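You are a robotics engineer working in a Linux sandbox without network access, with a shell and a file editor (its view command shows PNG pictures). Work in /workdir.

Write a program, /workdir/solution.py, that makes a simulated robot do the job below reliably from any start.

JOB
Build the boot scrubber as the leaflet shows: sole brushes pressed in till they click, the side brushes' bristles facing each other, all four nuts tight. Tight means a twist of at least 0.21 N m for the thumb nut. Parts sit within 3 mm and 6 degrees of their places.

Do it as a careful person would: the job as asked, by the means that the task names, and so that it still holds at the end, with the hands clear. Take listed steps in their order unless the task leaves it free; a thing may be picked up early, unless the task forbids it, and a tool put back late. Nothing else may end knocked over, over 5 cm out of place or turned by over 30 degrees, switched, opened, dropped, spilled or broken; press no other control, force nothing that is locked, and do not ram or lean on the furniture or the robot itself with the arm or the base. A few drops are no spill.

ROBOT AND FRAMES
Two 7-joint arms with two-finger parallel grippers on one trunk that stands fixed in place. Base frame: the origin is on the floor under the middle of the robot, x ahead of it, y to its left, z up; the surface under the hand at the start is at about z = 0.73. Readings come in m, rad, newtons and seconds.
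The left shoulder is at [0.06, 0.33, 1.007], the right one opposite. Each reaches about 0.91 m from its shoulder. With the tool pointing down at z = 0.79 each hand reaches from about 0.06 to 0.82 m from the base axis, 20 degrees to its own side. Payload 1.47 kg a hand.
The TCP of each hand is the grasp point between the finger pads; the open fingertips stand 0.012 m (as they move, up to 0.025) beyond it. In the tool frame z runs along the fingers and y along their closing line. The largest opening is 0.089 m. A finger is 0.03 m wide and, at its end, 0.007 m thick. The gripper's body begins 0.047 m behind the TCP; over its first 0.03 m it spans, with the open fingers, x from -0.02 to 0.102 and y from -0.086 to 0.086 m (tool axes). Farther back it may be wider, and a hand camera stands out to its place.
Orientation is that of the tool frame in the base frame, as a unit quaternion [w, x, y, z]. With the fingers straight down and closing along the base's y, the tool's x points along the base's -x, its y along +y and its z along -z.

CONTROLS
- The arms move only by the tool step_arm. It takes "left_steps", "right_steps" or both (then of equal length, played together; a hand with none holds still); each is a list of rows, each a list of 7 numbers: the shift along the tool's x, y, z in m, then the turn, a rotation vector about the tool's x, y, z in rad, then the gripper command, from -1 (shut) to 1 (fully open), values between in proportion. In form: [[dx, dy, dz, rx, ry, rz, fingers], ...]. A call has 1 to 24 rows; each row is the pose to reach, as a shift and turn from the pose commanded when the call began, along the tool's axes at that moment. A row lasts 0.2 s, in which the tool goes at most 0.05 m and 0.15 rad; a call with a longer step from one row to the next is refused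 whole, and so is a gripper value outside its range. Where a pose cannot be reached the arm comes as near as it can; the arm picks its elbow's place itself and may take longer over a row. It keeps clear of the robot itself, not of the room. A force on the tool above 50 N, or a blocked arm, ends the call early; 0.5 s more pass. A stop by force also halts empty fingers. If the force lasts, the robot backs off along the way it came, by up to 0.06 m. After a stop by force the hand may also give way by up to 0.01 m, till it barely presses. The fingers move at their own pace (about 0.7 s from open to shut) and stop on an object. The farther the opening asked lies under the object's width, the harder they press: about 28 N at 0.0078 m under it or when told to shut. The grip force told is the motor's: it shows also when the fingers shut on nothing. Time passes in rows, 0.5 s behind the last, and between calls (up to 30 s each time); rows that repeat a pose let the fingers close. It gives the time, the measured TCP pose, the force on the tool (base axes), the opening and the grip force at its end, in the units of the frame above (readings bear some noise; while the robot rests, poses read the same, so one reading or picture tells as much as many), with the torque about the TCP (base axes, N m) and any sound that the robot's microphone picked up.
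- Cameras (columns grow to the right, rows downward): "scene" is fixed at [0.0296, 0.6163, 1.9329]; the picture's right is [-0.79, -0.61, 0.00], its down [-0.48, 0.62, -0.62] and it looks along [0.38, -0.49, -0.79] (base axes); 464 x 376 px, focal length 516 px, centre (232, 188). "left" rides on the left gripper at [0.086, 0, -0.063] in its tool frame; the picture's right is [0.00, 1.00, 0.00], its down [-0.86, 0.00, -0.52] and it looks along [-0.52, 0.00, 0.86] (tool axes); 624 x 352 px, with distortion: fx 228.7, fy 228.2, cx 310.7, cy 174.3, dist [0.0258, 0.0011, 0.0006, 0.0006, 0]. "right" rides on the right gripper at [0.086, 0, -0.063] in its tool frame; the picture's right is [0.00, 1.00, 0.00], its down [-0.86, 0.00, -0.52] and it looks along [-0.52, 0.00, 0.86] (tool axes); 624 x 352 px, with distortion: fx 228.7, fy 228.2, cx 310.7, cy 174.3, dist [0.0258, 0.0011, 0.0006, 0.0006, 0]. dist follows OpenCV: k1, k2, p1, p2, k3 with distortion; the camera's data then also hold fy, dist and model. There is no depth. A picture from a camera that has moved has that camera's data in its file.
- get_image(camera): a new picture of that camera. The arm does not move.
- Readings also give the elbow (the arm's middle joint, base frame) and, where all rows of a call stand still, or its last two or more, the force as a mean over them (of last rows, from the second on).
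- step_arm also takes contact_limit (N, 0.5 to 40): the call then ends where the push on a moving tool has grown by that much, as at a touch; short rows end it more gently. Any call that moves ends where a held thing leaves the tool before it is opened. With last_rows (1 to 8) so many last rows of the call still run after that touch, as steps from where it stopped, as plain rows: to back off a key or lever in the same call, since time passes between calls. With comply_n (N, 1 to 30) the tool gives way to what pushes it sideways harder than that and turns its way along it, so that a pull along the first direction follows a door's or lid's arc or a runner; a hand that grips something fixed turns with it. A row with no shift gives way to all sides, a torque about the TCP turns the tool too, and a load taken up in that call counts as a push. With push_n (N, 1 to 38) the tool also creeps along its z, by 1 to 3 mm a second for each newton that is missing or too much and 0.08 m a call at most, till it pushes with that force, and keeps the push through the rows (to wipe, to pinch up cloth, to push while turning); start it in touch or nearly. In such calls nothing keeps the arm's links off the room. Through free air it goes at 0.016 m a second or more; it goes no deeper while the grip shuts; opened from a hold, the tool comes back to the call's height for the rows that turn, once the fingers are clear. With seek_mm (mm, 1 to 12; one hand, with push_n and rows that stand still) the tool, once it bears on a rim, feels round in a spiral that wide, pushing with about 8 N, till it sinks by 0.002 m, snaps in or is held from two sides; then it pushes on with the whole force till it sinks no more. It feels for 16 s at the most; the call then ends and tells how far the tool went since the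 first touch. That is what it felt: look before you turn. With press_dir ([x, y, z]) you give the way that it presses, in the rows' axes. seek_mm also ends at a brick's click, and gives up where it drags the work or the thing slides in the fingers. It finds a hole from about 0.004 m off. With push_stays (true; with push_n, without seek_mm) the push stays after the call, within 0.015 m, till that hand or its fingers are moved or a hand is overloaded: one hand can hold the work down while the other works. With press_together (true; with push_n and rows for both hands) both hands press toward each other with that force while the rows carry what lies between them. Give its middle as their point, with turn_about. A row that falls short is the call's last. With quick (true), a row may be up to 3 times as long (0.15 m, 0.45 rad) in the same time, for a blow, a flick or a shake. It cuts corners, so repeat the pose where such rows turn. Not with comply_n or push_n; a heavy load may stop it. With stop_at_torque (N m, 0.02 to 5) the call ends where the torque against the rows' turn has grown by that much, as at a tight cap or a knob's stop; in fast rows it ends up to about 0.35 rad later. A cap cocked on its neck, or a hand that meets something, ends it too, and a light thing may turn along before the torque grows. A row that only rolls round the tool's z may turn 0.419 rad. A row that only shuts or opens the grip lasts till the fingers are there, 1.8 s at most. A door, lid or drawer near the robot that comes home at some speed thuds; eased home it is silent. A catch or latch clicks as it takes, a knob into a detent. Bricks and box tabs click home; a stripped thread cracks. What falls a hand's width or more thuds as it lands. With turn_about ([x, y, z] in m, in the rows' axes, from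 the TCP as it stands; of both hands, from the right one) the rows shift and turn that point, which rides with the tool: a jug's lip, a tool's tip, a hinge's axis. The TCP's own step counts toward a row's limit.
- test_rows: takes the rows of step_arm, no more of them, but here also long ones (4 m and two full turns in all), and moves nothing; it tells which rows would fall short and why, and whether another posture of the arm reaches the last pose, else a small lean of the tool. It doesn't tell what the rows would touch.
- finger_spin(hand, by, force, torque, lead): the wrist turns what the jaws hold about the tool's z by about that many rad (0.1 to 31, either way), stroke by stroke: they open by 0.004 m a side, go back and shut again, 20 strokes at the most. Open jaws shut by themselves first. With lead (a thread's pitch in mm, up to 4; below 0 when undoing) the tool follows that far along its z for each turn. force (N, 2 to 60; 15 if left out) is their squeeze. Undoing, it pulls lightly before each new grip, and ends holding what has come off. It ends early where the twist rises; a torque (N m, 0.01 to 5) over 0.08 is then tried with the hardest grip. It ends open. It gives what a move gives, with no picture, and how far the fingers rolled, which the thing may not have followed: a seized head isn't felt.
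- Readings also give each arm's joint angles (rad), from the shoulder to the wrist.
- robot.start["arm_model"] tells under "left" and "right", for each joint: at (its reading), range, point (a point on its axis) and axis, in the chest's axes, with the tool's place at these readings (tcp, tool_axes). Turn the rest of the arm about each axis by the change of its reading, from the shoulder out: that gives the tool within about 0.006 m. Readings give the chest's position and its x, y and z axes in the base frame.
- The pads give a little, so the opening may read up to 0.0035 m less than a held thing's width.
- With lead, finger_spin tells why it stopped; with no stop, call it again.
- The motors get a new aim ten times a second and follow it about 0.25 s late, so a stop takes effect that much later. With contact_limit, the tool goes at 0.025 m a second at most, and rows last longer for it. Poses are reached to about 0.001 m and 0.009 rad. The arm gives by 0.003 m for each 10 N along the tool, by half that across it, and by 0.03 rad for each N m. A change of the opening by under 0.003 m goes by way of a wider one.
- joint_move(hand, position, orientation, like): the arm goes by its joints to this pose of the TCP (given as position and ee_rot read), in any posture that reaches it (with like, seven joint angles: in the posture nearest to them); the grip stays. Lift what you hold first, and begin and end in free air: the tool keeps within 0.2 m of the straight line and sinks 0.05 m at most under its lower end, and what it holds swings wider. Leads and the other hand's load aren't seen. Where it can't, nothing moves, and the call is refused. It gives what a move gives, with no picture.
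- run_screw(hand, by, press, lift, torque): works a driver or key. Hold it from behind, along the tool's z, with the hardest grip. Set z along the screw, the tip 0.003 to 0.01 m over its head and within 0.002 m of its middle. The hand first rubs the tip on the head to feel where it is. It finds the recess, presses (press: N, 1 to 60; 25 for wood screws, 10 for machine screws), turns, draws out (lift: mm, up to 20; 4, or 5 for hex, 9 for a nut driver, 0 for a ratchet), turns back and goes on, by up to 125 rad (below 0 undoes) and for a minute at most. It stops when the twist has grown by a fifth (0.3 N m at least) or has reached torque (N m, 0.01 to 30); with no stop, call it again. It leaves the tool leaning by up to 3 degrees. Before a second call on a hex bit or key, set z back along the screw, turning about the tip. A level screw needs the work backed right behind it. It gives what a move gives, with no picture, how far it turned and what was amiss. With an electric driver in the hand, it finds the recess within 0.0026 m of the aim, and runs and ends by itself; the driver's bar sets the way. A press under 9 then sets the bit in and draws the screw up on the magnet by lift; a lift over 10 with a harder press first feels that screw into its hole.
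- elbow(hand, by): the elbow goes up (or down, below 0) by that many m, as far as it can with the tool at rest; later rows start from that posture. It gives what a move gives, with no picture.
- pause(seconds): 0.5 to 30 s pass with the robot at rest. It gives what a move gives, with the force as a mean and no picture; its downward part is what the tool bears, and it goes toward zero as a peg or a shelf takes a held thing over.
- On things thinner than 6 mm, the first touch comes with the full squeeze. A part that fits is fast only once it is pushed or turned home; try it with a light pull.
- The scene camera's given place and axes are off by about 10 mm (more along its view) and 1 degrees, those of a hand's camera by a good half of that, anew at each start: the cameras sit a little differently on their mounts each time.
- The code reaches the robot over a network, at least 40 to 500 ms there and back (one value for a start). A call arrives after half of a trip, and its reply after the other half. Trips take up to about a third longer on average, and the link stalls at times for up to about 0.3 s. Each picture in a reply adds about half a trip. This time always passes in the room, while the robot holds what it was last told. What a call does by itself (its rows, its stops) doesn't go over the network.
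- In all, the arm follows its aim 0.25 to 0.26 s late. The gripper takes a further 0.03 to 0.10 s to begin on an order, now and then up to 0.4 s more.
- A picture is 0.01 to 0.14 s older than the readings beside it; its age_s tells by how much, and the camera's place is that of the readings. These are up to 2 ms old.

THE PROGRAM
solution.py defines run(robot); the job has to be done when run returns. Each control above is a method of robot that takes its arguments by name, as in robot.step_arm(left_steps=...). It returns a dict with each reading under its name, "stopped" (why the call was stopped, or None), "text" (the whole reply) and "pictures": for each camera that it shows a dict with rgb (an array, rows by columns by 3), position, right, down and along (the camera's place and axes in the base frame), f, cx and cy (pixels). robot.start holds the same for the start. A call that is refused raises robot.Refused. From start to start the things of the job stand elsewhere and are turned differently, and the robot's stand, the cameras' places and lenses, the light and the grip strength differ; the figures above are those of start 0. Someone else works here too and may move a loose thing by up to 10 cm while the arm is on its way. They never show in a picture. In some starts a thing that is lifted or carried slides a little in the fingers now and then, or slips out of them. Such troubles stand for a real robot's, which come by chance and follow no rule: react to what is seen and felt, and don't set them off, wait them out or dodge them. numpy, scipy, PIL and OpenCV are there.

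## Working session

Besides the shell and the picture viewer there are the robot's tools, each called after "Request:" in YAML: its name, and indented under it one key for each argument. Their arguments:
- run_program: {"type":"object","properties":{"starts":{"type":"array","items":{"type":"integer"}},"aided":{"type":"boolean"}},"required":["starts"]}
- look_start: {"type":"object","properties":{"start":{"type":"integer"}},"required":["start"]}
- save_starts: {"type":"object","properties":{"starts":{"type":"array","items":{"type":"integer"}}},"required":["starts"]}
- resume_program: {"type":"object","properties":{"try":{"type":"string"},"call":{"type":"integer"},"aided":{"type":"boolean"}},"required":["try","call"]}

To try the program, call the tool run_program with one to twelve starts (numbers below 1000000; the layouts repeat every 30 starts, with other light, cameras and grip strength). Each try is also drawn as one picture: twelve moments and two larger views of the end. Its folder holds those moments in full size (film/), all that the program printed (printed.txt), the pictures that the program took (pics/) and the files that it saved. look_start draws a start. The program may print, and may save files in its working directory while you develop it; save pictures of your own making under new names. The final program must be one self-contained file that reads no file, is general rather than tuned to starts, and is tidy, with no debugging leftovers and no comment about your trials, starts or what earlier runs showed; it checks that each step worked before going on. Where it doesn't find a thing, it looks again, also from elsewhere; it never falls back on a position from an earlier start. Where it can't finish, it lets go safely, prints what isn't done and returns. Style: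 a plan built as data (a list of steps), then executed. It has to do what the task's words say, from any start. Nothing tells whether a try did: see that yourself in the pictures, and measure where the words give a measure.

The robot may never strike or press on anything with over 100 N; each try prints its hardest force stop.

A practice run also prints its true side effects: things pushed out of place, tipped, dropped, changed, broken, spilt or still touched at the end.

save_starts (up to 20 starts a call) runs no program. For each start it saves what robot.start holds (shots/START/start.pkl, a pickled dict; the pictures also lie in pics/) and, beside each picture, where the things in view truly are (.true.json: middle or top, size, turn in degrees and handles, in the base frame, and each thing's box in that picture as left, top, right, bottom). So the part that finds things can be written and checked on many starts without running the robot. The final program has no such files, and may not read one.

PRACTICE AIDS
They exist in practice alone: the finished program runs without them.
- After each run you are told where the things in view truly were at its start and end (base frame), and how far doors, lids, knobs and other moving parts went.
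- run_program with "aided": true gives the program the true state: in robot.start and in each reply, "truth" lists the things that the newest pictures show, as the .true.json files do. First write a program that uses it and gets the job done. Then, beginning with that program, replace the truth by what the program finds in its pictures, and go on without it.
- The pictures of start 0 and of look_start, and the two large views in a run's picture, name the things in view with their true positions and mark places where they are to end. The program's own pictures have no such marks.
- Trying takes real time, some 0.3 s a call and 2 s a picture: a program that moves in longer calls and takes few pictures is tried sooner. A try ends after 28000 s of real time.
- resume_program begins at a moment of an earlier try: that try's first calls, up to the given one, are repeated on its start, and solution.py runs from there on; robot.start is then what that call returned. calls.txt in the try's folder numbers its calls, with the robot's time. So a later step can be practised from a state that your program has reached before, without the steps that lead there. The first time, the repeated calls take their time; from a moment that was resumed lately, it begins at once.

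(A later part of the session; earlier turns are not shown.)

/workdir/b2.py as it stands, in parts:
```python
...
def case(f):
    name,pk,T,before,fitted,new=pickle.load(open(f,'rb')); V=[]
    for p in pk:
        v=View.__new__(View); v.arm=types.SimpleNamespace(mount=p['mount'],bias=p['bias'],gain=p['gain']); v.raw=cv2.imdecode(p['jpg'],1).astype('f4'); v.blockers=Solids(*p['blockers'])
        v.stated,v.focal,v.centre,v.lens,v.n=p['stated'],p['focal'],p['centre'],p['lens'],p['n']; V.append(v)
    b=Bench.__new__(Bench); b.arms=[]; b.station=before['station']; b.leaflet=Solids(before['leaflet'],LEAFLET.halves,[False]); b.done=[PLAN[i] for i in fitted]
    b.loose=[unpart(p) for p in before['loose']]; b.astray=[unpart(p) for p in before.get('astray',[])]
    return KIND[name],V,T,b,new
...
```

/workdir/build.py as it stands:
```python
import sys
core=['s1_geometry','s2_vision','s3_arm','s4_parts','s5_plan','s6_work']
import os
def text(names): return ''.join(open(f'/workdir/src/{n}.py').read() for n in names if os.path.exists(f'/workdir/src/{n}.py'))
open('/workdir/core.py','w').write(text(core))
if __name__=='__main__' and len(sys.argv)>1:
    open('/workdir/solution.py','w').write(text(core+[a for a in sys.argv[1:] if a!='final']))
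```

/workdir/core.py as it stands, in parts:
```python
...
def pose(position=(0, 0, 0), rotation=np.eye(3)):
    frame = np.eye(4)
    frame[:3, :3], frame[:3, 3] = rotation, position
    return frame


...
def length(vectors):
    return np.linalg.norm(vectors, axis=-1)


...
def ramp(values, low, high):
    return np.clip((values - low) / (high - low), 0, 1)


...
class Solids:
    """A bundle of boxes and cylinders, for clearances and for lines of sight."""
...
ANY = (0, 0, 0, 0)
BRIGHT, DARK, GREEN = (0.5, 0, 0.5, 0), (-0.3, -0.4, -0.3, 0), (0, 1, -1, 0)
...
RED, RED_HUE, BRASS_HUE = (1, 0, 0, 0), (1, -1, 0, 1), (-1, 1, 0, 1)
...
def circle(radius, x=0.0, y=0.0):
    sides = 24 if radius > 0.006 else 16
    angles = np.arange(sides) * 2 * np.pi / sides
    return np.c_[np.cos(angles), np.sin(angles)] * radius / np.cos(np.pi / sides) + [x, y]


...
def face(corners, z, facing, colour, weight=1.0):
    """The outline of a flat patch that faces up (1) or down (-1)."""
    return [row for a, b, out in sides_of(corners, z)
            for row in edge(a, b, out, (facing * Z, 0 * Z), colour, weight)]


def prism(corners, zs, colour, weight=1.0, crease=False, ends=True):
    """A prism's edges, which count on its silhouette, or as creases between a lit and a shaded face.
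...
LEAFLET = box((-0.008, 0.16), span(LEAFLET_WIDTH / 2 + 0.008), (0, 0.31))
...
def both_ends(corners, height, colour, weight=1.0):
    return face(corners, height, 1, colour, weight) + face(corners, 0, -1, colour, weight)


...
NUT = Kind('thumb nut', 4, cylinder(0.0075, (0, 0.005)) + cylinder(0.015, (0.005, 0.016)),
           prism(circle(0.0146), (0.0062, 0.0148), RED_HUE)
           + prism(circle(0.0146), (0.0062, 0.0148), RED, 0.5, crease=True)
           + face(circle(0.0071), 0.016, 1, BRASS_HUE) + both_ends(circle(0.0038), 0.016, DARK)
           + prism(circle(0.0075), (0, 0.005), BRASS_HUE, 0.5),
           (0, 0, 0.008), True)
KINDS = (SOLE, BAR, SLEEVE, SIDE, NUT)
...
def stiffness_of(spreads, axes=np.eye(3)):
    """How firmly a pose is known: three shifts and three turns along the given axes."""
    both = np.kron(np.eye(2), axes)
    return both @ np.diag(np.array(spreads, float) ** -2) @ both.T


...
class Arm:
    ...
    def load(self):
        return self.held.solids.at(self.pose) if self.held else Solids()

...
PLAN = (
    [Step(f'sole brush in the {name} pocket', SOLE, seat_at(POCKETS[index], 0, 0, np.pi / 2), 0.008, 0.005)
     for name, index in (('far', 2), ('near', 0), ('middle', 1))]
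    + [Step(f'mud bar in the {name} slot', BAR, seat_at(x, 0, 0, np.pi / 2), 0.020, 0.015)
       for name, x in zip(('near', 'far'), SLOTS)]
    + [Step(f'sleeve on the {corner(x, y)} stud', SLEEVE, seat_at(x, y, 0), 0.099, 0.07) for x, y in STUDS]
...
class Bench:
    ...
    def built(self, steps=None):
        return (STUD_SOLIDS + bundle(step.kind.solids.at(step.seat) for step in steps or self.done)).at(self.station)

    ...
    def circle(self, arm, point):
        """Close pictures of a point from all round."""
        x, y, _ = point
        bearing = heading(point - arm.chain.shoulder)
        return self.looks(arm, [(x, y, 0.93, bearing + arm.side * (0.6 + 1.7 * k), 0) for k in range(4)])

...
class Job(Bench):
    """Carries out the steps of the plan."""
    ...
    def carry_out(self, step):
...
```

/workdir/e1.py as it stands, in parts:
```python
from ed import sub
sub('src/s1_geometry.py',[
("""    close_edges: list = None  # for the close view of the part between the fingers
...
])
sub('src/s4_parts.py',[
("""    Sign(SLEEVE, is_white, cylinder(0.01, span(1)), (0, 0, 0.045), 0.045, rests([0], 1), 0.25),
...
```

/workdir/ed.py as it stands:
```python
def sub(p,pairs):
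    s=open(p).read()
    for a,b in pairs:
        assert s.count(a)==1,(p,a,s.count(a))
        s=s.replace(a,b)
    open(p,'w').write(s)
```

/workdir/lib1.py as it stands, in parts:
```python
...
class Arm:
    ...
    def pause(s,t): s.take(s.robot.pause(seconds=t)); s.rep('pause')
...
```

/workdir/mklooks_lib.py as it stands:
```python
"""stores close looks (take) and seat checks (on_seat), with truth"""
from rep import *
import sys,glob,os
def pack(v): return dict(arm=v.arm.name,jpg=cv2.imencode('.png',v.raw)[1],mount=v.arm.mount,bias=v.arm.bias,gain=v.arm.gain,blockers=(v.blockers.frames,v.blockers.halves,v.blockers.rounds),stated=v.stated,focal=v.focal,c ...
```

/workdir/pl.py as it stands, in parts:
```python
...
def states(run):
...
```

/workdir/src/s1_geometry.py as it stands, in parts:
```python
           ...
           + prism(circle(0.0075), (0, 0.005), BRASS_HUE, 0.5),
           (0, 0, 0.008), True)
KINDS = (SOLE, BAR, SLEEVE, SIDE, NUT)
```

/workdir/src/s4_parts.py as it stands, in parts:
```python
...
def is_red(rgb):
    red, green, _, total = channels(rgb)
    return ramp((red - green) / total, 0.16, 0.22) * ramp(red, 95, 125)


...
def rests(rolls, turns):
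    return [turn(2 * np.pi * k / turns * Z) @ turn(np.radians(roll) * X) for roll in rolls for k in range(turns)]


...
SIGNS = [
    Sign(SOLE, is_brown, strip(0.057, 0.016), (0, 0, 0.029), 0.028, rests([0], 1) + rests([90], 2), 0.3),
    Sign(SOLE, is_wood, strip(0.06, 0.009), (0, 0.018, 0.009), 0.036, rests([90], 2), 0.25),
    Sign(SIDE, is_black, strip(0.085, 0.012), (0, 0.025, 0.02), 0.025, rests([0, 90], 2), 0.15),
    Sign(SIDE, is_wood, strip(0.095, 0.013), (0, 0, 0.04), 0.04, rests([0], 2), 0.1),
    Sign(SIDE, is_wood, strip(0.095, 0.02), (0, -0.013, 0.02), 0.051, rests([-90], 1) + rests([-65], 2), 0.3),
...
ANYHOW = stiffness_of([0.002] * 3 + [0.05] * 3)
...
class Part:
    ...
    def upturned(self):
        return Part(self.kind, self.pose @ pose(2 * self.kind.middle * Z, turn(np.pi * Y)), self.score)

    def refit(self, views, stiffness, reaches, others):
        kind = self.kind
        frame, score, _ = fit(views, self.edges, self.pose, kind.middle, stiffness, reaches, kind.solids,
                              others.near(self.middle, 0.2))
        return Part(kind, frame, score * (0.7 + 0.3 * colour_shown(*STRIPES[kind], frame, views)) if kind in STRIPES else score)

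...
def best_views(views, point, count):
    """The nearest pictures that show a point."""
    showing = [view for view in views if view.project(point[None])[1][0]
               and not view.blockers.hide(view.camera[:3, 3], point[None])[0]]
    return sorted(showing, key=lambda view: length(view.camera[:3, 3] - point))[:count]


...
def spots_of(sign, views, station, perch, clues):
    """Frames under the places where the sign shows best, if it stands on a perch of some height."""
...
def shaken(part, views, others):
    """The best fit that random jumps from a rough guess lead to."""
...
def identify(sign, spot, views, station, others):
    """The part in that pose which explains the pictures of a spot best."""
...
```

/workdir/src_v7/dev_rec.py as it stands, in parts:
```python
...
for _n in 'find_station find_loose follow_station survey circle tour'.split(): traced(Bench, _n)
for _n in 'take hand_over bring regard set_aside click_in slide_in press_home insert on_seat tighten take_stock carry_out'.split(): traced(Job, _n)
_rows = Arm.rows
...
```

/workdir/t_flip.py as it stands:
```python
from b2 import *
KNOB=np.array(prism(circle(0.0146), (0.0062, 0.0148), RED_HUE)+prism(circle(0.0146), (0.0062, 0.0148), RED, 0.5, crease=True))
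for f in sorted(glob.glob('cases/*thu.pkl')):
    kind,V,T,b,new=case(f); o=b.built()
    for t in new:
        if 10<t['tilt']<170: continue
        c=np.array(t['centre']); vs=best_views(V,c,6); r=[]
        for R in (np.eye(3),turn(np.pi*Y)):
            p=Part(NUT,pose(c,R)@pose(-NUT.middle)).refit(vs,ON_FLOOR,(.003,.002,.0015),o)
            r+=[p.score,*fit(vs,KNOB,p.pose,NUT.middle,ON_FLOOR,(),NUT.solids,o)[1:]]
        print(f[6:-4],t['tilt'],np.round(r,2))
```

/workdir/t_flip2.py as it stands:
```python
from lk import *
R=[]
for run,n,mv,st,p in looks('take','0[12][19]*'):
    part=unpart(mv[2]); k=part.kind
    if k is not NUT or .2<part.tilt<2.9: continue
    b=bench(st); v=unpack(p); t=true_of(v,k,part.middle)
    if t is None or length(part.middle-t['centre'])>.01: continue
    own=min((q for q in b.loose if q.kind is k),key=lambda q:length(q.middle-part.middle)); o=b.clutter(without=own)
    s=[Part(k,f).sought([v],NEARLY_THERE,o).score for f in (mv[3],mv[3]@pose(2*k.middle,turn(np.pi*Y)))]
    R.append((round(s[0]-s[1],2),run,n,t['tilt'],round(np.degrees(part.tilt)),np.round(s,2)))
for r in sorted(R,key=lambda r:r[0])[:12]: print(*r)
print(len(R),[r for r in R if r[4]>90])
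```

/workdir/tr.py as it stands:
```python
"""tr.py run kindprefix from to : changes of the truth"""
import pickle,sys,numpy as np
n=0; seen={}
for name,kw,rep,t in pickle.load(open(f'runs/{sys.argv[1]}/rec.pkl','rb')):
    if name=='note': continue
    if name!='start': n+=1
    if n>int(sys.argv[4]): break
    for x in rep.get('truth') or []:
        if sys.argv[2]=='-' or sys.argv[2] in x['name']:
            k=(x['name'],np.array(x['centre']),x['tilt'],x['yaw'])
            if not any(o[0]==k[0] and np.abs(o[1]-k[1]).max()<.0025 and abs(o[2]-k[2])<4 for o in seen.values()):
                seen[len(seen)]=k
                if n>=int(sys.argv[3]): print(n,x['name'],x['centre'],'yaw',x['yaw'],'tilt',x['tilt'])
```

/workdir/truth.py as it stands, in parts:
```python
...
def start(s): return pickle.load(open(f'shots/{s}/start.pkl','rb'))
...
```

```bash
cd /workdir && export OMP_NUM_THREADS=1 OPENBLAS_NUM_THREADS=1 && cat > e.py <<'E'
from ed import sub
sub('src/s4_parts.py',[("ramp(red, 95, 125)","ramp(red, 65, 90)")])
E
python e.py; cat > t_n3.py <<'E'
from b2 import *
for c in sys.argv[1:]:
    kind,V,T,b,new=case(f'cases/{c}.pkl'); t=max([t for t in T if t['name']=='thumb nut' and t['tilt']<170],key=lambda t:t['tilt']); c0=np.array(t['centre']); o=b.built()+b.leaflet
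    vs=best_views(V,c0,6); clues=[p.middle for p in b.loose+b.astray if p.kind is kind]
    d=lambda p:'%.2f t%.0f e%.1f'%(p.score,np.degrees(p.tilt),1e3*length(p.middle-c0))
    for sp in spots_of(SIGNS[-1],V,b.station,0,clues):
        if length(sp[:2,3]-c0[:2])<.03:
            p=identify(SIGNS[-1],sp,V,b.station,o); t0=time.time(); print(c,t['tilt'],len(vs),sp[2,3],d(p),'| shaken',d(shaken(p,V,o)),'%.1fs'%(time.time()-t0),'| flips',*[d(Part(NUT,p.upturned.pose@pose(-s*Z)).refit(vs,ANYHOW,(0.004, 0.003, 0.002, 0.0015),o)) for s in (0,.0025,.005)])
    R=[Part(NUT,pose(c0,r)@pose(-NUT.middle)).refit(vs,ANYHOW,(.003,.002,.0015),o) for r in rests([t['tilt']],24)]
    print('   true',d(max(R,key=lambda p:p.score)))
E
python t_n3.py 019_107_634_thu 021_184_639_thu 019_158_270_thu 021_191_727_thu
```

```text
019_107_634_thu 57 6 0.7300000032507267 0.52 t126 e5.2 | shaken 0.52 t126 e5.2 3.0s | flips 0.50 t54 e0.5 0.48 t54 e0.4 0.48 t54 e0.4
   true 0.51 t55 e0.6
021_184_639_thu 90 6 0.7420000533366301 0.49 t90 e0.7 | shaken 0.50 t92 e1.2 3.2s | flips 0.33 t90 e3.6 0.42 t90 e5.1 0.43 t88 e5.1
   true 0.50 t91 e1.0
019_158_270_thu 90 6 0.7420000722699225 0.51 t90 e0.8 | shaken 0.52 t92 e0.7 3.1s | flips 0.46 t86 e4.5 0.49 t89 e4.9 0.49 t88 e5.0
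   true 0.52 t91 e0.6
021_191_727_thu 125 6 0.7520000605777313 0.70 t130 e0.8 | shaken 0.71 t131 e0.8 0.1s | flips 0.46 t55 e2.4 0.47 t51 e4.3 0.46 t50 e4.8
   true 0.69 t130 e0.8
```

```bash
cd /workdir && export OMP_NUM_THREADS=1 OPENBLAS_NUM_THREADS=1 && cat > t_n4.py <<'E'
from b2 import *
from mklooks_lib import pack
D=[]; seen={}
for f in sorted(glob.glob('cases/*.pkl')):
    name,pk,T,before,fitted,new=pickle.load(open(f,'rb'))
    for t in T:
        if t['name']=='thumb nut' and 45<t['tilt']<140:
            key=(f.split('_')[1],tuple(np.round(t['centre'],2)))
            seen[key]=seen.get(key,0)+1
            if seen[key]>2: continue
            kind,V,_,b,_=case(f); c0=np.array(t['centre']); o=b.built(); vs=best_views(V,c0,6)
            p=max([Part(NUT,pose(c0,r)@pose(-NUT.middle)).refit(vs,stiffness_of([.0002]*3+[.05]*3),(.003,.002,.0015),o) for r in rests([t['tilt']],24)],key=lambda p:p.score-60*length(p.middle-c0))
            for v in vs: v.raw=v.raw.astype('u1')
            print(f[6:-4],t['tilt'],'%.2f t%.0f e%.1f'%(p.score,np.degrees(p.tilt),1e3*length(p.middle-c0))); D.append((f[6:-4],p.pose,vs,o))
pickle.dump(D,open('rim.pkl','wb'))
E
python t_n4.py; cat > t_n5.py <<'E'
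from b2 import *
D=pickle.load(open('rim.pkl','rb'))
for d in D:
    for v in d[2]: v.raw=v.raw.astype('f4')
def model(r=.0146,z=(.0062,.0148),cr=.5,boss=.5,bz=(0,.005),br=.0075,hole=1,ring=1,bc=BRASS_HUE):
    return np.array([x for x in prism(circle(r),z,RED_HUE)+prism(circle(r),z,RED,cr,crease=True)+face(circle(0.0071),0.016,1,BRASS_HUE,ring)+both_ends(circle(0.0038),0.016,DARK,hole)+prism(circle(br),bz,bc,boss) if x[19]>0])
def ev(**k):
    NUT.edges=NUT.lying_edges=model(**k); R=[]
    for n,P,vs,o in D:
        p=Part(NUT,P); a=p.refit(vs,ANYHOW,(.003,.002,.0015),o); b=Part(NUT,p.upturned.pose@pose(-.004*Z)).refit(vs,ANYHOW,(.003,.002,.0015),o); R.append((a.score,a.score-b.score))
    R=np.array(R); print(k,'score %.2f min %.2f margin %.2f'%(R[:,0].mean(),R[:,0].min(),R[:,1].mean()),np.round(np.sort(R[:,1])[:4],2),flush=True)
if __name__=='__main__':
    ev(); ev(z=(.0055,.0155)); ev(z=(.005,.016),r=.014); ev(z=(.0055,.0155),r=.0142); ev(cr=0); ev(boss=2); ev(boss=2,bc=ANY); ev(boss=2,bc=ANY,br=.007); ev(hole=0); ev(ring=2)
E
python t_n5.py
```

```text
013_57_528_thu 90 0.60 t87 e0.1
013_59_455_sle 90 0.66 t90 e0.2
013_59_486_sle 90 0.68 t90 e0.2
015_68_148_mud 90 0.62 t90 e0.2
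015_68_193_mud 90 0.65 t93 e0.1
015_77_148_mud 60 0.72 t58 e0.2
015_77_193_mud 60 0.61 t60 e0.2
015_89_126_mud 90 0.61 t88 e0.2
015_89_190_sid 90 0.58 t90 e0.2
019_107_150_mud 60 0.62 t59 e0.1
019_107_237_mud 59 0.74 t59 e0.2
019_158_151_mud 90 0.62 t92 e0.1
019_158_223_mud 90 0.61 t89 e0.1
019_158_270_thu 90 0.52 t92 e0.1
019_158_310_thu 90 0.50 t91 e0.1
021_184_128_sol 90 0.52 t95 e0.2
021_184_193_mud 90 0.56 t91 e0.2
021_184_639_thu 90 0.48 t92 e0.1
021_188_1041_sid 90 0.54 t93 e0.3
021_188_108_sol 90 0.55 t92 e0.2
021_191_727_thu 125 0.68 t130 e0.3
021_203_714_thu 46 0.81 t44 e0.3
021_203_757_thu 46 0.71 t43 e0.2
021_207_188_sid 90 0.56 t89 e0.1
021_207_188_sol 90 0.56 t89 e0.1
{} score 0.63 min 0.50 margin 0.13 [-0.06  0.02  0.05  0.06]
{'z': (0.0055, 0.0155)} score 0.64 min 0.54 margin 0.13 [-0.    0.05  0.05  0.07]
{'z': (0.005, 0.016), 'r': 0.014} score 0.65 min 0.56 margin 0.13 [0.01 0.03 0.04 0.06]
{'z': (0.0055, 0.0155), 'r': 0.0142} score 0.65 min 0.54 margin 0.13 [-0.01  0.04  0.05  0.08]
{'cr': 0} score 0.64 min 0.50 margin 0.13 [-0.06  0.02  0.04  0.06]
{'boss': 2} score 0.51 min 0.38 margin 0.12 [-0.03  0.01  0.04  0.04]
{'boss': 2, 'bc': (0, 0, 0, 0)} score 0.70 min 0.59 margin 0.22 [0.04 0.17 0.17 0.18]
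{'boss': 2, 'bc': (0, 0, 0, 0), 'br': 0.007} score 0.70 min 0.59 margin 0.20 [-0.01  0.15  0.16  0.16]
{'hole': 0} score 0.61 min 0.51 margin 0.03 [-0.05 -0.01 -0.01 -0.  ]
{'ring': 2} score 0.63 min 0.52 margin 0.11 [-0.04  0.03  0.05  0.05]
```

```bash
cd /workdir && export OMP_NUM_THREADS=1 OPENBLAS_NUM_THREADS=1 && cat > t_n6.py <<'E'
from t_n5 import *
k=dict(boss=2,bc=ANY,z=(.005,.016),r=.014)
ev(**k); ev(**{**k,'boss':3}); ev(**k,cr=0); ev(**k,cr=0,hole=2,ring=0); ev(**k,cr=0,hole=2,bz=(.0004,.005)); ev(**k,cr=0,hole=2)
E
python t_n6.py
```

```text
{'boss': 2, 'bc': (0, 0, 0, 0), 'z': (0.005, 0.016), 'r': 0.014} score 0.71 min 0.64 margin 0.21 [0.07 0.14 0.15 0.17]
{'boss': 3, 'bc': (0, 0, 0, 0), 'z': (0.005, 0.016), 'r': 0.014} score 0.71 min 0.64 margin 0.21 [0.09 0.13 0.14 0.15]
{'boss': 2, 'bc': (0, 0, 0, 0), 'z': (0.005, 0.016), 'r': 0.014, 'cr': 0} score 0.71 min 0.63 margin 0.21 [0.07 0.14 0.14 0.17]
{'boss': 2, 'bc': (0, 0, 0, 0), 'z': (0.005, 0.016), 'r': 0.014, 'cr': 0, 'hole': 2, 'ring': 0} score 0.71 min 0.61 margin 0.25 [0.07 0.13 0.19 0.2 ]
{'boss': 2, 'bc': (0, 0, 0, 0), 'z': (0.005, 0.016), 'r': 0.014, 'cr': 0, 'hole': 2, 'bz': (0.0004, 0.005)} score 0.71 min 0.60 margin 0.25 [0.04 0.16 0.19 0.22]
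{'boss': 2, 'bc': (0, 0, 0, 0), 'z': (0.005, 0.016), 'r': 0.014, 'cr': 0, 'hole': 2} score 0.71 min 0.61 margin 0.25 [0.07 0.18 0.2  0.21]
```

```bash
cd /workdir && export OMP_NUM_THREADS=1 OPENBLAS_NUM_THREADS=1 && cat > e.py <<'E'
from ed import sub
sub('src/s1_geometry.py',[("""           (0, 0, 0.008), True)
""","""           (0, 0, 0.008), True,
           lying_edges=prism(circle(0.014), (0.005, 0.016), RED_HUE) + face(circle(0.0071), 0.016, 1, BRASS_HUE)
           + both_ends(circle(0.0038), 0.016, DARK, 2) + prism(circle(0.0075), (0, 0.005), ANY, 2))
""")])
E
python e.py; python build.py; (timeout 570 python b2.py '0[12][19]*_thu' > v/o2.txt 2>&1 &) ; sleep 3; python t_flip2.py; python t_flip.py | awk '{gsub(/[\[\]]/," "); print ($2<90? $3-$6:$6-$3),$0}' | sort -g | head -8; cat fake2.py
```

```text
-0.22 021_184 868 180 0 [0.53 0.76]
-0.19 021_184 957 180 0 [0.5  0.69]
-0.16 021_184 917 180 0 [0.49 0.64]
0.14 021_196 656 2 3 [0.56 0.42]
0.17 019_71 971 0 0 [0.61 0.44]
0.22 019_71 699 0 0 [0.6  0.38]
0.24 019_71 835 0 0 [0.65 0.4 ]
0.26 019_146 738 0 0 [0.56 0.29]
0.26 021_207 627 0 0 [0.66 0.39]
0.27 019_71 903 0 0 [0.67 0.39]
0.27 021_202 683 0 0 [0.64 0.37]
0.27 021_207 698 0 0 [0.57 0.29]
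134 [(0.45, '021_186', 892, 180, 180, array([0.81, 0.37])), (0.4, '021_190', 833, 180, 180, array([0.74, 0.35]))]
0.06 021_184_515_thu 180    0.75   0.64 149.68   0.81   0.79 141.49 
0.07 021_184_957_thu 180    0.75   0.64 167.27   0.82   0.85 165.86 
0.12 021_190_718_thu 180    0.67   0.55 178.73   0.79   0.83 178.13 
0.15 021_186_696_thu 180    0.62   0.47 141.34   0.77   0.75 137.57 
0.18 013_23_540_thu 0   0.85  0.73 74.36  0.67  0.47 74.78 
0.2 021_196_656_thu 2    0.62   0.5  187.16   0.42   0.39 187.06 
0.24 019_150_248_thu 0    0.84   0.75 167.53   0.6    0.42 167.16 
0.24 019_150_792_thu 0    0.86   0.78 168.53   0.62   0.45 168.13 
"""fake run on the perceived initial states"""
from fake import *
import fake,glob,pl
def layout(run):
    j,e=pl.job_at(run,0,'<find_station'); return j.station,j.loose,j.leaflet
if __name__=='__main__':
    runs={}
    for f in sorted(glob.glob('runs/0[12]*/rec.pkl')):
        if int(f[5:8])>=13: r=f[5:-8].replace('start',''); runs[int(r[4:])%30]=r
    if sys.argv[1]=='0': print('missing',sorted(set(range(30))-set(runs)))
    for n,r in sorted(runs.items())[int(sys.argv[1])::2]:
        fake.layout=lambda n,seed:layout(r)
        print(trial(n,0).summary.replace('0.','.'),flush=True)
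```

```bash
cd /workdir && export OMP_NUM_THREADS=1 OPENBLAS_NUM_THREADS=1 && cat > mkresume.py <<'E'
"""mkresume.py run:n:name ... : dev module that restores the job's state"""
from pl import *
import base64
S=[]
for a in sys.argv[1:]:
    run,n,name=a.split(':'); s,out=states(run); e=[e for e in out if e[0]>=int(n) and e[1]==name][0]; print(run,e[0],e[3]['clock'])
    S.append(({k:s[k] for k in ('arm_model','chest position','chest axes')},e[3]))
open('src/dev_resume.py','w').write('''

import base64
STATES = pickle.loads(base64.b64decode(%r))
def _run(robot):
    s, st = min(STATES, key=lambda e: abs(e[1]['clock'] - robot.start['clock']))
    robot.start = {**robot.start, **robot.pause(seconds=0.5), **s}; robot.log[0][2].update({k: v for k, v in robot.start.items() if k != 'pictures'})
    j = Job(robot); K = {k.name: k for k in KINDS}; un = lambda p: Part(K[p[1]], p[2], p[3])
    j.station = st['station']; j.leaflet = Solids(st['leaflet'], LEAFLET.halves, [False]); j.done = [PLAN[i] for i in st['done']]
    j.loose = [un(p) for p in st['loose']]; j.astray = [un(p) for p in st['astray']]
    for a, x in zip(j.arms, st['arms']): a.mount, a.bias, a.gain = x['mount'], x['bias'], x['gain']
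    try: j.carry_out([x for x in PLAN if x not in j.done][0]); print('step done')
    except Setback as e: print(e)
'''%base64.b64encode(pickle.dumps(S)))
E
sed -i "s/'take hand_over bring/'take draw_out hand_over bring/" src/dev_rec.py
python mkresume.py '021_183:249:<find_loose' '021_191:846:<find_loose'; python build.py dev_rec dev_nospin dev_resume; sed -n '247,252p' runs/021_start183/calls.txt | cut -c1-150; grep -v 'ok t0/0' v/o2.txt; wc -l v/o2.txt
```

```text
021_183 249 578.8
021_191 846 1817.3
247 576.5 s get_image
248 578.8 s joint_move
249 578.9 s get_image
250 610.4 s joint_move
251 615.5 s joint_move
252 615.5 s get_image
019_114_732_thu 3s ok t155/154 e1.1 s0.73
19 v/o2.txt
```

Request:
resume_program:
  try: "021_start183"
  call: 249
  aided: true

```text
start 183: the program ran to its end; ended at 1693 s after 478 calls; force stops 0; side effects: none; picture: runs/022_start183/film.png
truly, at the start (base frame, m): spacer sleeve middle [0.617, 0.231, 0.764], turned 63.0 degrees; spacer sleeve middle [0.333, 0.212, 0.752], turned 153.0 degrees; spacer sleeve middle [0.566, 0.198, 0.764], turned -65.0 degrees; spacer sleeve middle [0.459, 0.238, 0.764], turned -167.0 degrees; side brush middle [0.598, -0.235, 0.762], turned 0.0 degrees; mud bar middle [0.46, -0.255, 0.766], turned -90.0 degrees; side brush middle [0.734, -0.297, 0.759], turned -39.0 degrees; mud bar middle [0.53, -0.255, 0.766], turned -90.0 degrees; sole brush middle [0.48, 0.325, 0.762], turned -90.0 degrees; sole brush middle [0.565, 0.325, 0.762], turned -90.0 degrees; sole brush middle [0.65, 0.325, 0.762], turned -90.0 degrees; thumb nut middle [0.339, 0.087, 0.74], turned -69.0 degrees; thumb nut middle [0.424, -0.284, 0.75], turned 75.0 degrees; thumb nut middle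 [0.395, -0.102, 0.75], turned 137.0 degrees; thumb nut middle [0.375, -0.006, 0.75], turned 176.0 degrees; blue work board middle [0.53, 0.045, 0.743], turned -90.0 degrees
truly, at the end (base frame, m): spacer sleeve middle [0.62, 0.264, 0.751], turned -4.0 degrees; spacer sleeve middle [0.333, 0.212, 0.752], turned 153.0 degrees; spacer sleeve middle [0.389, -0.195, 0.751], turned 0.0 degrees; spacer sleeve middle [0.459, 0.238, 0.764], turned -167.0 degrees; side brush middle [0.598, -0.235, 0.762], turned 0.0 degrees; mud bar middle [0.445, 0.045, 0.776], turned -90.0 degrees; side brush middle [0.734, -0.296, 0.759], turned -39.0 degrees; mud bar middle [0.723, 0.129, 0.74], turned 90.0 degrees; sole brush middle [0.503, 0.045, 0.772], turned 90.0 degrees; sole brush middle [0.565, 0.045, 0.772], turned 90.0 degrees; sole brush middle [0.627, 0.045, 0.772], turned -90.0 degrees; thumb nut middle [0.339, 0.087, 0.74], turned -69.0 degrees; thumb nut middle [0.424, -0.284, 0.75], turned 75.0 degrees; thumb nut middle [0.395, -0.102, 0.75], turned 137.0 degrees; thumb nut middle [0.375, -0.006, 0.75], turned 176.0 degrees
the mud bar in the far slot failed again and again
clock 1693.0 wall 1065
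```

```bash
cd /workdir && export OMP_NUM_THREADS=1 OPENBLAS_NUM_THREADS=1; cat runs/022_start183/printed.txt | uniq -c; python dump.py 022_start183 0 14 | cut -c1-170; python tr.py 022_start183 - 3 500; python dump.py 022_start183 0 500 | grep -A9 -E '>take |>draw' | grep -v joint | cut -c1-150 | sed -n '10,80p'; grep -v 'ok t0/0' v/o2.txt; wc -l v/o2.txt
```

```text
      1 the mud bar in the far slot failed again and again
      1 clock 1693.0 wall 1065
0 start r 580.1 [ 335.9 -225.3  999.8] F [ 0.6 -0.3 -0.5] g88.7  
1 pause r 580.1 [ 335.9 -225.3  999.8] F [ 0.6 -0.3 -0.5] g88.7  
    >carry_out  
    >draw_out  
2 joint r 605.1 [ 300.5 -359.9 1219.8] F [0.2 0.7 0.8] g88.7  
3 joint l 607.7 [667.5  33.2 891.6] F [-0.1  0.2  0.8] g88.6  
4 step_ l 609.1 [667.5  33.4 892.7] F [ 0.3 -0.2 -0.4] g0.0  
5 step_ l 610.6 [667.5  35.7 871.9] F [-0.3  0.1 -0.1] g0.0 {'contact_limit': 6} 
6 step_ l 613.8 [667.8  34.6 807.7] F [-0.3  0.1  0.3] g0.0 {'contact_limit': 6} 
7 step_ l 616.4 [667.1  33.7 800.4] F [ 0.  -0.8  0.2] g0.0 {'contact_limit': 3} stopped in row 10 (left hand): TOUCH
8 step_ l 617.2 [667.2  33.6 800.4] F [-1.6  1.1  2. ] g0.0 {'contact_limit': 10} 
9 step_ l 620.4 [688.4  84.1 802.4] F [0.8 0.4 2.3] g0.0 {'contact_limit': 12} stopped in row 11 (left hand): TOUCH
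10 step_ l 622.4 [687.9  83.1 909.1] F [ 0.4  0.6 -0.9] g0.0  
11 pause r 623.5 [ 300.1 -359.9 1219.9] F [-1.   0.7 -0.8] g88.7  
12 step_ l 624.5 [688.3  84.1 905.2] F [-0.5  0.3  0.1] g0.0  
    <draw_out  
    >take_stock  
    >survey  
    >tour  
13 step_ l 625.9 [688.   84.5 905.1] F [0.1 0.5 0.3] g88.9  
14 joint l 631.0 [ 645.3  209.2 1000.6] F [-1.1  0.6  0.1] g88.9  
3 boot scrubber base [0.565, 0.045, 0.796] yaw -90.0 tilt 0
9 mud bar [0.672, 0.046, 0.775] yaw 90.0 tilt 90
10 mud bar [0.668, 0.046, 0.768] yaw 90.0 tilt 51
10 boot scrubber leaflet [0.859, 0.078, 0.863] yaw -96.0 tilt 0
72 mud bar [0.668, 0.051, 0.768] yaw 90.0 tilt 52
199 mud bar [0.668, 0.06, 0.771] yaw 90.0 tilt 68
256 spacer sleeve [0.567, 0.171, 0.787] yaw -40.0 tilt 68
257 spacer sleeve [0.55, -0.004, 0.82] yaw -12.0 tilt 85
258 spacer sleeve [0.465, -0.146, 0.799] yaw -3.0 tilt 89
259 spacer sleeve [0.391, -0.195, 0.769] yaw -3.0 tilt 89
261 spacer sleeve [0.39, -0.195, 0.764] yaw -3.0 tilt 89
262 spacer sleeve [0.389, -0.195, 0.752] yaw -3.0 tilt 89
302 mud bar [0.671, 0.065, 0.769] yaw 93.0 tilt 68
361 mud bar [0.671, 0.065, 0.769] yaw 93.0 tilt 73
363 mud bar [0.72, 0.106, 0.744] yaw 90.0 tilt 120
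429 mud bar [0.723, 0.129, 0.74] yaw 90.0 tilt 110
    >draw_out  
67 step_ l 755.2 [666.5  45.9 892.5] F [-0.3 -0.5  0.5] g0.2  
68 step_ l 756.6 [667.7  46.6 872.9] F [-0.4  0.1  0.1] g0.2 {'contact_limit': 6} 
69 step_ l 759.9 [666.1  46.6 808.9] F [-0.8  0.1  0.1] g0.2 {'contact_limit': 6} 
70 step_ l 762.5 [666.1  45.8 798.7] F [0.4 0.4 0.8] g0.2 {'contact_limit': 3} stopped in row 10 (left hand): TOUCH
71 step_ l 763.3 [665.9  46.2 798.6] F [-1.6 -1.5  0.9] g0.2 {'contact_limit': 10} 
72 step_ l 764.7 [665.8  47.5 798.4] F [-5.4 -0.5  2.9] g0.2 {'contact_limit': 12} stopped in row 4 (left hand): TOUCH
73 step_ l 767.0 [667.5  47.3 907.3] F [ 0.4  0.3 -0.5] g0.2  
--
    >draw_out  
128 step_ l 877.3 [666.9  51.2 892. ] F [-0.1 -0.6  0.4] g0.0  
129 step_ l 878.5 [667.8  52.3 880.2] F [-0.3 -0.1  0.8] g0.0 {'contact_limit': 6} 
130 step_ l 881.8 [665.9  50.3 814.3] F [ 0.8 -0.1 -0.7] g0.0 {'contact_limit': 6} 
131 step_ l 884.3 [666.7  51.3 807.1] F [-0.1  0.3  0.3] g0.0 {'contact_limit': 3} stopped in row 10 (left hand): TOUCH
132 step_ l 885.1 [666.8  51.2 807.3] F [-1.6  0.4  2.4] g0.0 {'contact_limit': 10} 
133 step_ l 886.5 [666.9  51.9 807.4] F [-2.4  1.5  3.5] g0.0 {'contact_limit': 12} stopped in row 4 (left hand): TOUCH
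134 step_ l 888.3 [666.1  50.8 906.4] F [ 0.3 -0.4  0.4] g0.0  
--
    >draw_out  
189 step_ l 1022.6 [667.4  52.8 892.3] F [-0.1 -0.4 -0.8] g0.0  
190 step_ l 1023.9 [667.2  52.6 880.5] F [-0.2  0.4 -0.2] g0.0 {'contact_limit': 6} 
191 step_ l 1027.1 [666.7  52.8 815.4] F [-0.3 -1.3  0.5] g0.0 {'contact_limit': 6} 
192 step_ l 1029.4 [667.6  52.5 807.9] F [ 0.4  0.  -0.4] g0.0 {'contact_limit': 3} stopped in row 9 (left hand): TOUCH
193 step_ l 1030.2 [667.9  52.5 808.1] F [-1.3  0.6  2.1] g0.0 {'contact_limit': 10} 
194 step_ l 1035.5 [729.2 117.  806.3] F [-0.1 -0.7 -0.5] g0.0 {'contact_limit': 12} 
195 step_ l 1037.1 [729.9 117.5 886.4] F [0.1 0.4 1.1] g0.0  
--
    >take  
251 step_ l 1166.2 [563.9 257.8 815. ] F [ 0.2 -0.9  0.3] g44.1  
252 pic left
253 step_ l 1168.6 [564.  229.2 793. ] F [ 0.8  0.3 -0.8] g44.1 {'contact_limit': 6} 
254 step_ l 1171.0 [567.4 199.9 773.4] F [ 0.1 -0.1  0.8] g44.1 {'contact_limit': 6} 
255 step_ l 1172.0 [567.5 200.  773.6] F [-0.3  0.1 -0.7] g18.5  
    <take  
    >set_aside  
--
    >draw_out  
297 step_ l 1279.8 [666.3  60.2 892.1] F [ 0.9 -0.3  0.1] g0.2  
298 step_ l 1281.2 [665.9  61.5 873.1] F [ 0.5 -0.7  0.2] g0.2 {'contact_limit': 6} 
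299 step_ l 1284.6 [667.2  60.8 808.3] F [0.4 0.6 0.5] g0.2 {'contact_limit': 6} 
300 step_ l 1287.1 [665.8  61.3 799.9] F [-0.4  0.  -0.3] g0.2 {'contact_limit': 3} stopped in row 9 (left hand): TOUCH
301 step_ l 1287.9 [666.2  60.9 800. ] F [-1.2  2.6  2.2] g0.2 {'contact_limit': 10} 
302 step_ l 1289.4 [668.7  62.2 798.9] F [ 0.  -0.3  0.5] g0.2 {'contact_limit': 12} stopped in row 4 (left hand): TOUCH
303 step_ l 1291.4 [668.4  64.7 906.2] F [0.1 0.3 0.4] g0.2  
--
    >draw_out  
358 step_ l 1422.6 [670.   65.5 892.1] F [-0.3  0.2 -0.1] g0.0  
359 step_ l 1424.0 [670.1  65.7 874.7] F [ 0.  -0.2 -1.2] g0.0 {'contact_limit': 6} 
360 step_ l 1427.3 [669.9  65.3 810.4] F [ 0.2  0.5 -0.3] g0.0 {'contact_limit': 6} 
361 step_ l 1430.0 [670.3  64.6 799.4] F [ 0.6 -0.6  1.7] g0.0 {'contact_limit': 3} 
362 step_ l 1431.0 [670.4  64.7 799. ] F [-0.1  1.   3.7] g0.0 {'contact_limit': 10} 
363 step_ l 1436.2 [733.3 129.6 797.7] F [-0.8 -0.6  0.4] g0.0 {'contact_limit': 12} 
364 step_ l 1438.2 [734.2 128.7 896. ] F [ 0.9  0.4 -0.3] g0.0  
--
    >draw_out  
420 step_ l 1558.8 [720.6 107.1 892.4] F [-0.2 -0.1 -0.3] g0.0  
421 step_ l 1561.2 [719.5 106.9 849.2] F [-0.3 -0.3 -0.2] g0.0 {'contact_limit': 6} 
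422 step_ l 1564.6 [721.  106.9 784.3] F [-0.1  0.   0.5] g0.0 {'contact_limit': 6} 
423 step_ l 1567.2 [721.2 106.3 773.7] F [0.5 0.9 2. ] g0.0 {'contact_limit': 3} 
424 step_ l 1568.0 [721.1 106.4 773.7] F [ 0.6 -0.5  4.5] g0.0 {'contact_limit': 10} 
425 step_ l 1573.3 [721.6 197.9 769.8] F [ 0.4 -0.6  2.2] g0.0 {'contact_limit': 12} 
426 step_ l 1575.5 [719.6 194.8 906.2] F [-0.2 -0.4 -0.2] g0.0  
019_114_732_thu 3s ok t155/154 e1.1 s0.73
019_158_270_thu 0s ok t90/90 e0.8 s0.58
019_71_1020_thu 13s thum [  22 -322  751] y26 t8: MISS
019_71_490_thu 17s thum [  20 -321  751] y18 t9: MISS
019_71_601_thu 10s ok t17/13 e0.4 s0.80
021_184_515_thu 3s ok t180/180 e0.1 s0.81
021_184_639_thu 3s thum [102  14 760] y0 t180: off 1 t0 s0.80
021_184_957_thu 1s ok t180/180 e0.6 s0.82
021_186_696_thu 2s ok t180/180 e0.3 s0.77
021_190_718_thu 2s ok t180/180 e0.7 s0.79
021_191_727_thu 3s ok t125/128 e0.7 s0.71
021_196_656_thu 15s ok t2/2 e0.4 s0.64
021_203_714_thu 1s ok t46/43 e1.0 s0.82
021_207_742_thu 2s ok t16/16 e0.3 s0.85
61 v/o2.txt
```

```bash
cd /workdir; ls; wc -l src/*; cat build.py
```

```text
audit.py
b2.py
b3.py
b4.py
ba0.py
barreg.pkl
bars.pkl
barseat.pkl
bench.py
build.py
cal0.pkl
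cal0.py
cases
cases.py
cl.py
col0.py
core.py
crops.py
dump.py
e.py
e1.py
e2.py
e3.py
e4.py
ed.py
endt.py
f0.txt
f1.txt
fake.py
fake2.py
geo.py
hd.py
ins.py
lag.py
lib0.py
lib1.py
lk.py
looks
mk_hand.py
mkbars.py
mkcases.py
mklooks.py
mklooks_lib.py
mkresume.py
mkseat.py
mont.py
ni.py
ni1.py
ni2.py
off.py
pic.py
pics
pl.py
pv.py
rep.py
rim.pkl
runs
sb.py
shots
show.py
slips.py
solution.py
src
src_v1
src_v2
src_v3
src_v4
src_v5
src_v6
src_v7
stalls.py
start0
states
t.py
t1.py
t10.py
t11.py
t12.py
t13.py
t14.py
t5.py
t6.py
t7.py
t8.py
t9.py
t_b1.py
t_b2.py
t_b3.py
t_b4.py
t_b5.py
t_b6.py
t_b7.py
t_b8.py
t_bar.py
t_bar2.py
t_bs.py
t_bt.py
t_c2.py
t_c3.py
t_cal.py
t_cal2.py
t_close.py
t_cover.py
t_d.py
t_flip.py
t_flip2.py
t_grip.py
t_h.py
t_hand.py
t_init.py
t_init2.py
t_init3.py
t_leaf.py
t_leaf2.py
t_leaf3.py
t_met.py
t_n.py
t_n2.py
t_n3.py
t_n4.py
t_n5.py
t_n6.py
t_off.py
t_parts.py
t_pl.py
t_plan.py
t_reg.py
t_reg2.py
t_reg3.py
t_reg4.py
t_relay.py
t_roll.py
t_route.py
t_seat.py
t_side.py
t_take.py
t_top.py
t_top2.py
t_z.py
tr.py
truth.py
v
    26 src/dev_collect.py
    29 src/dev_drill.py
    48 src/dev_exp.py
     4 src/dev_nospin.py
     7 src/dev_onespin.py
    64 src/dev_rec.py
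    13 src/dev_resume.py
     1 src/dev_short.py
    47 src/dev_topple.py
   397 src/s1_geometry.py
   277 src/s2_vision.py
   229 src/s3_arm.py
   373 src/s4_parts.py
   401 src/s5_plan.py
   609 src/s6_work.py
  2525 total
import sys
core=['s1_geometry','s2_vision','s3_arm','s4_parts','s5_plan','s6_work']
import os
def text(names): return ''.join(open(f'/workdir/src/{n}.py').read() for n in names if os.path.exists(f'/workdir/src/{n}.py'))
open('/workdir/core.py','w').write(text(core))
if __name__=='__main__' and len(sys.argv)>1:
    open('/workdir/solution.py','w').write(text(core+[a for a in sys.argv[1:] if a!='final']))
```

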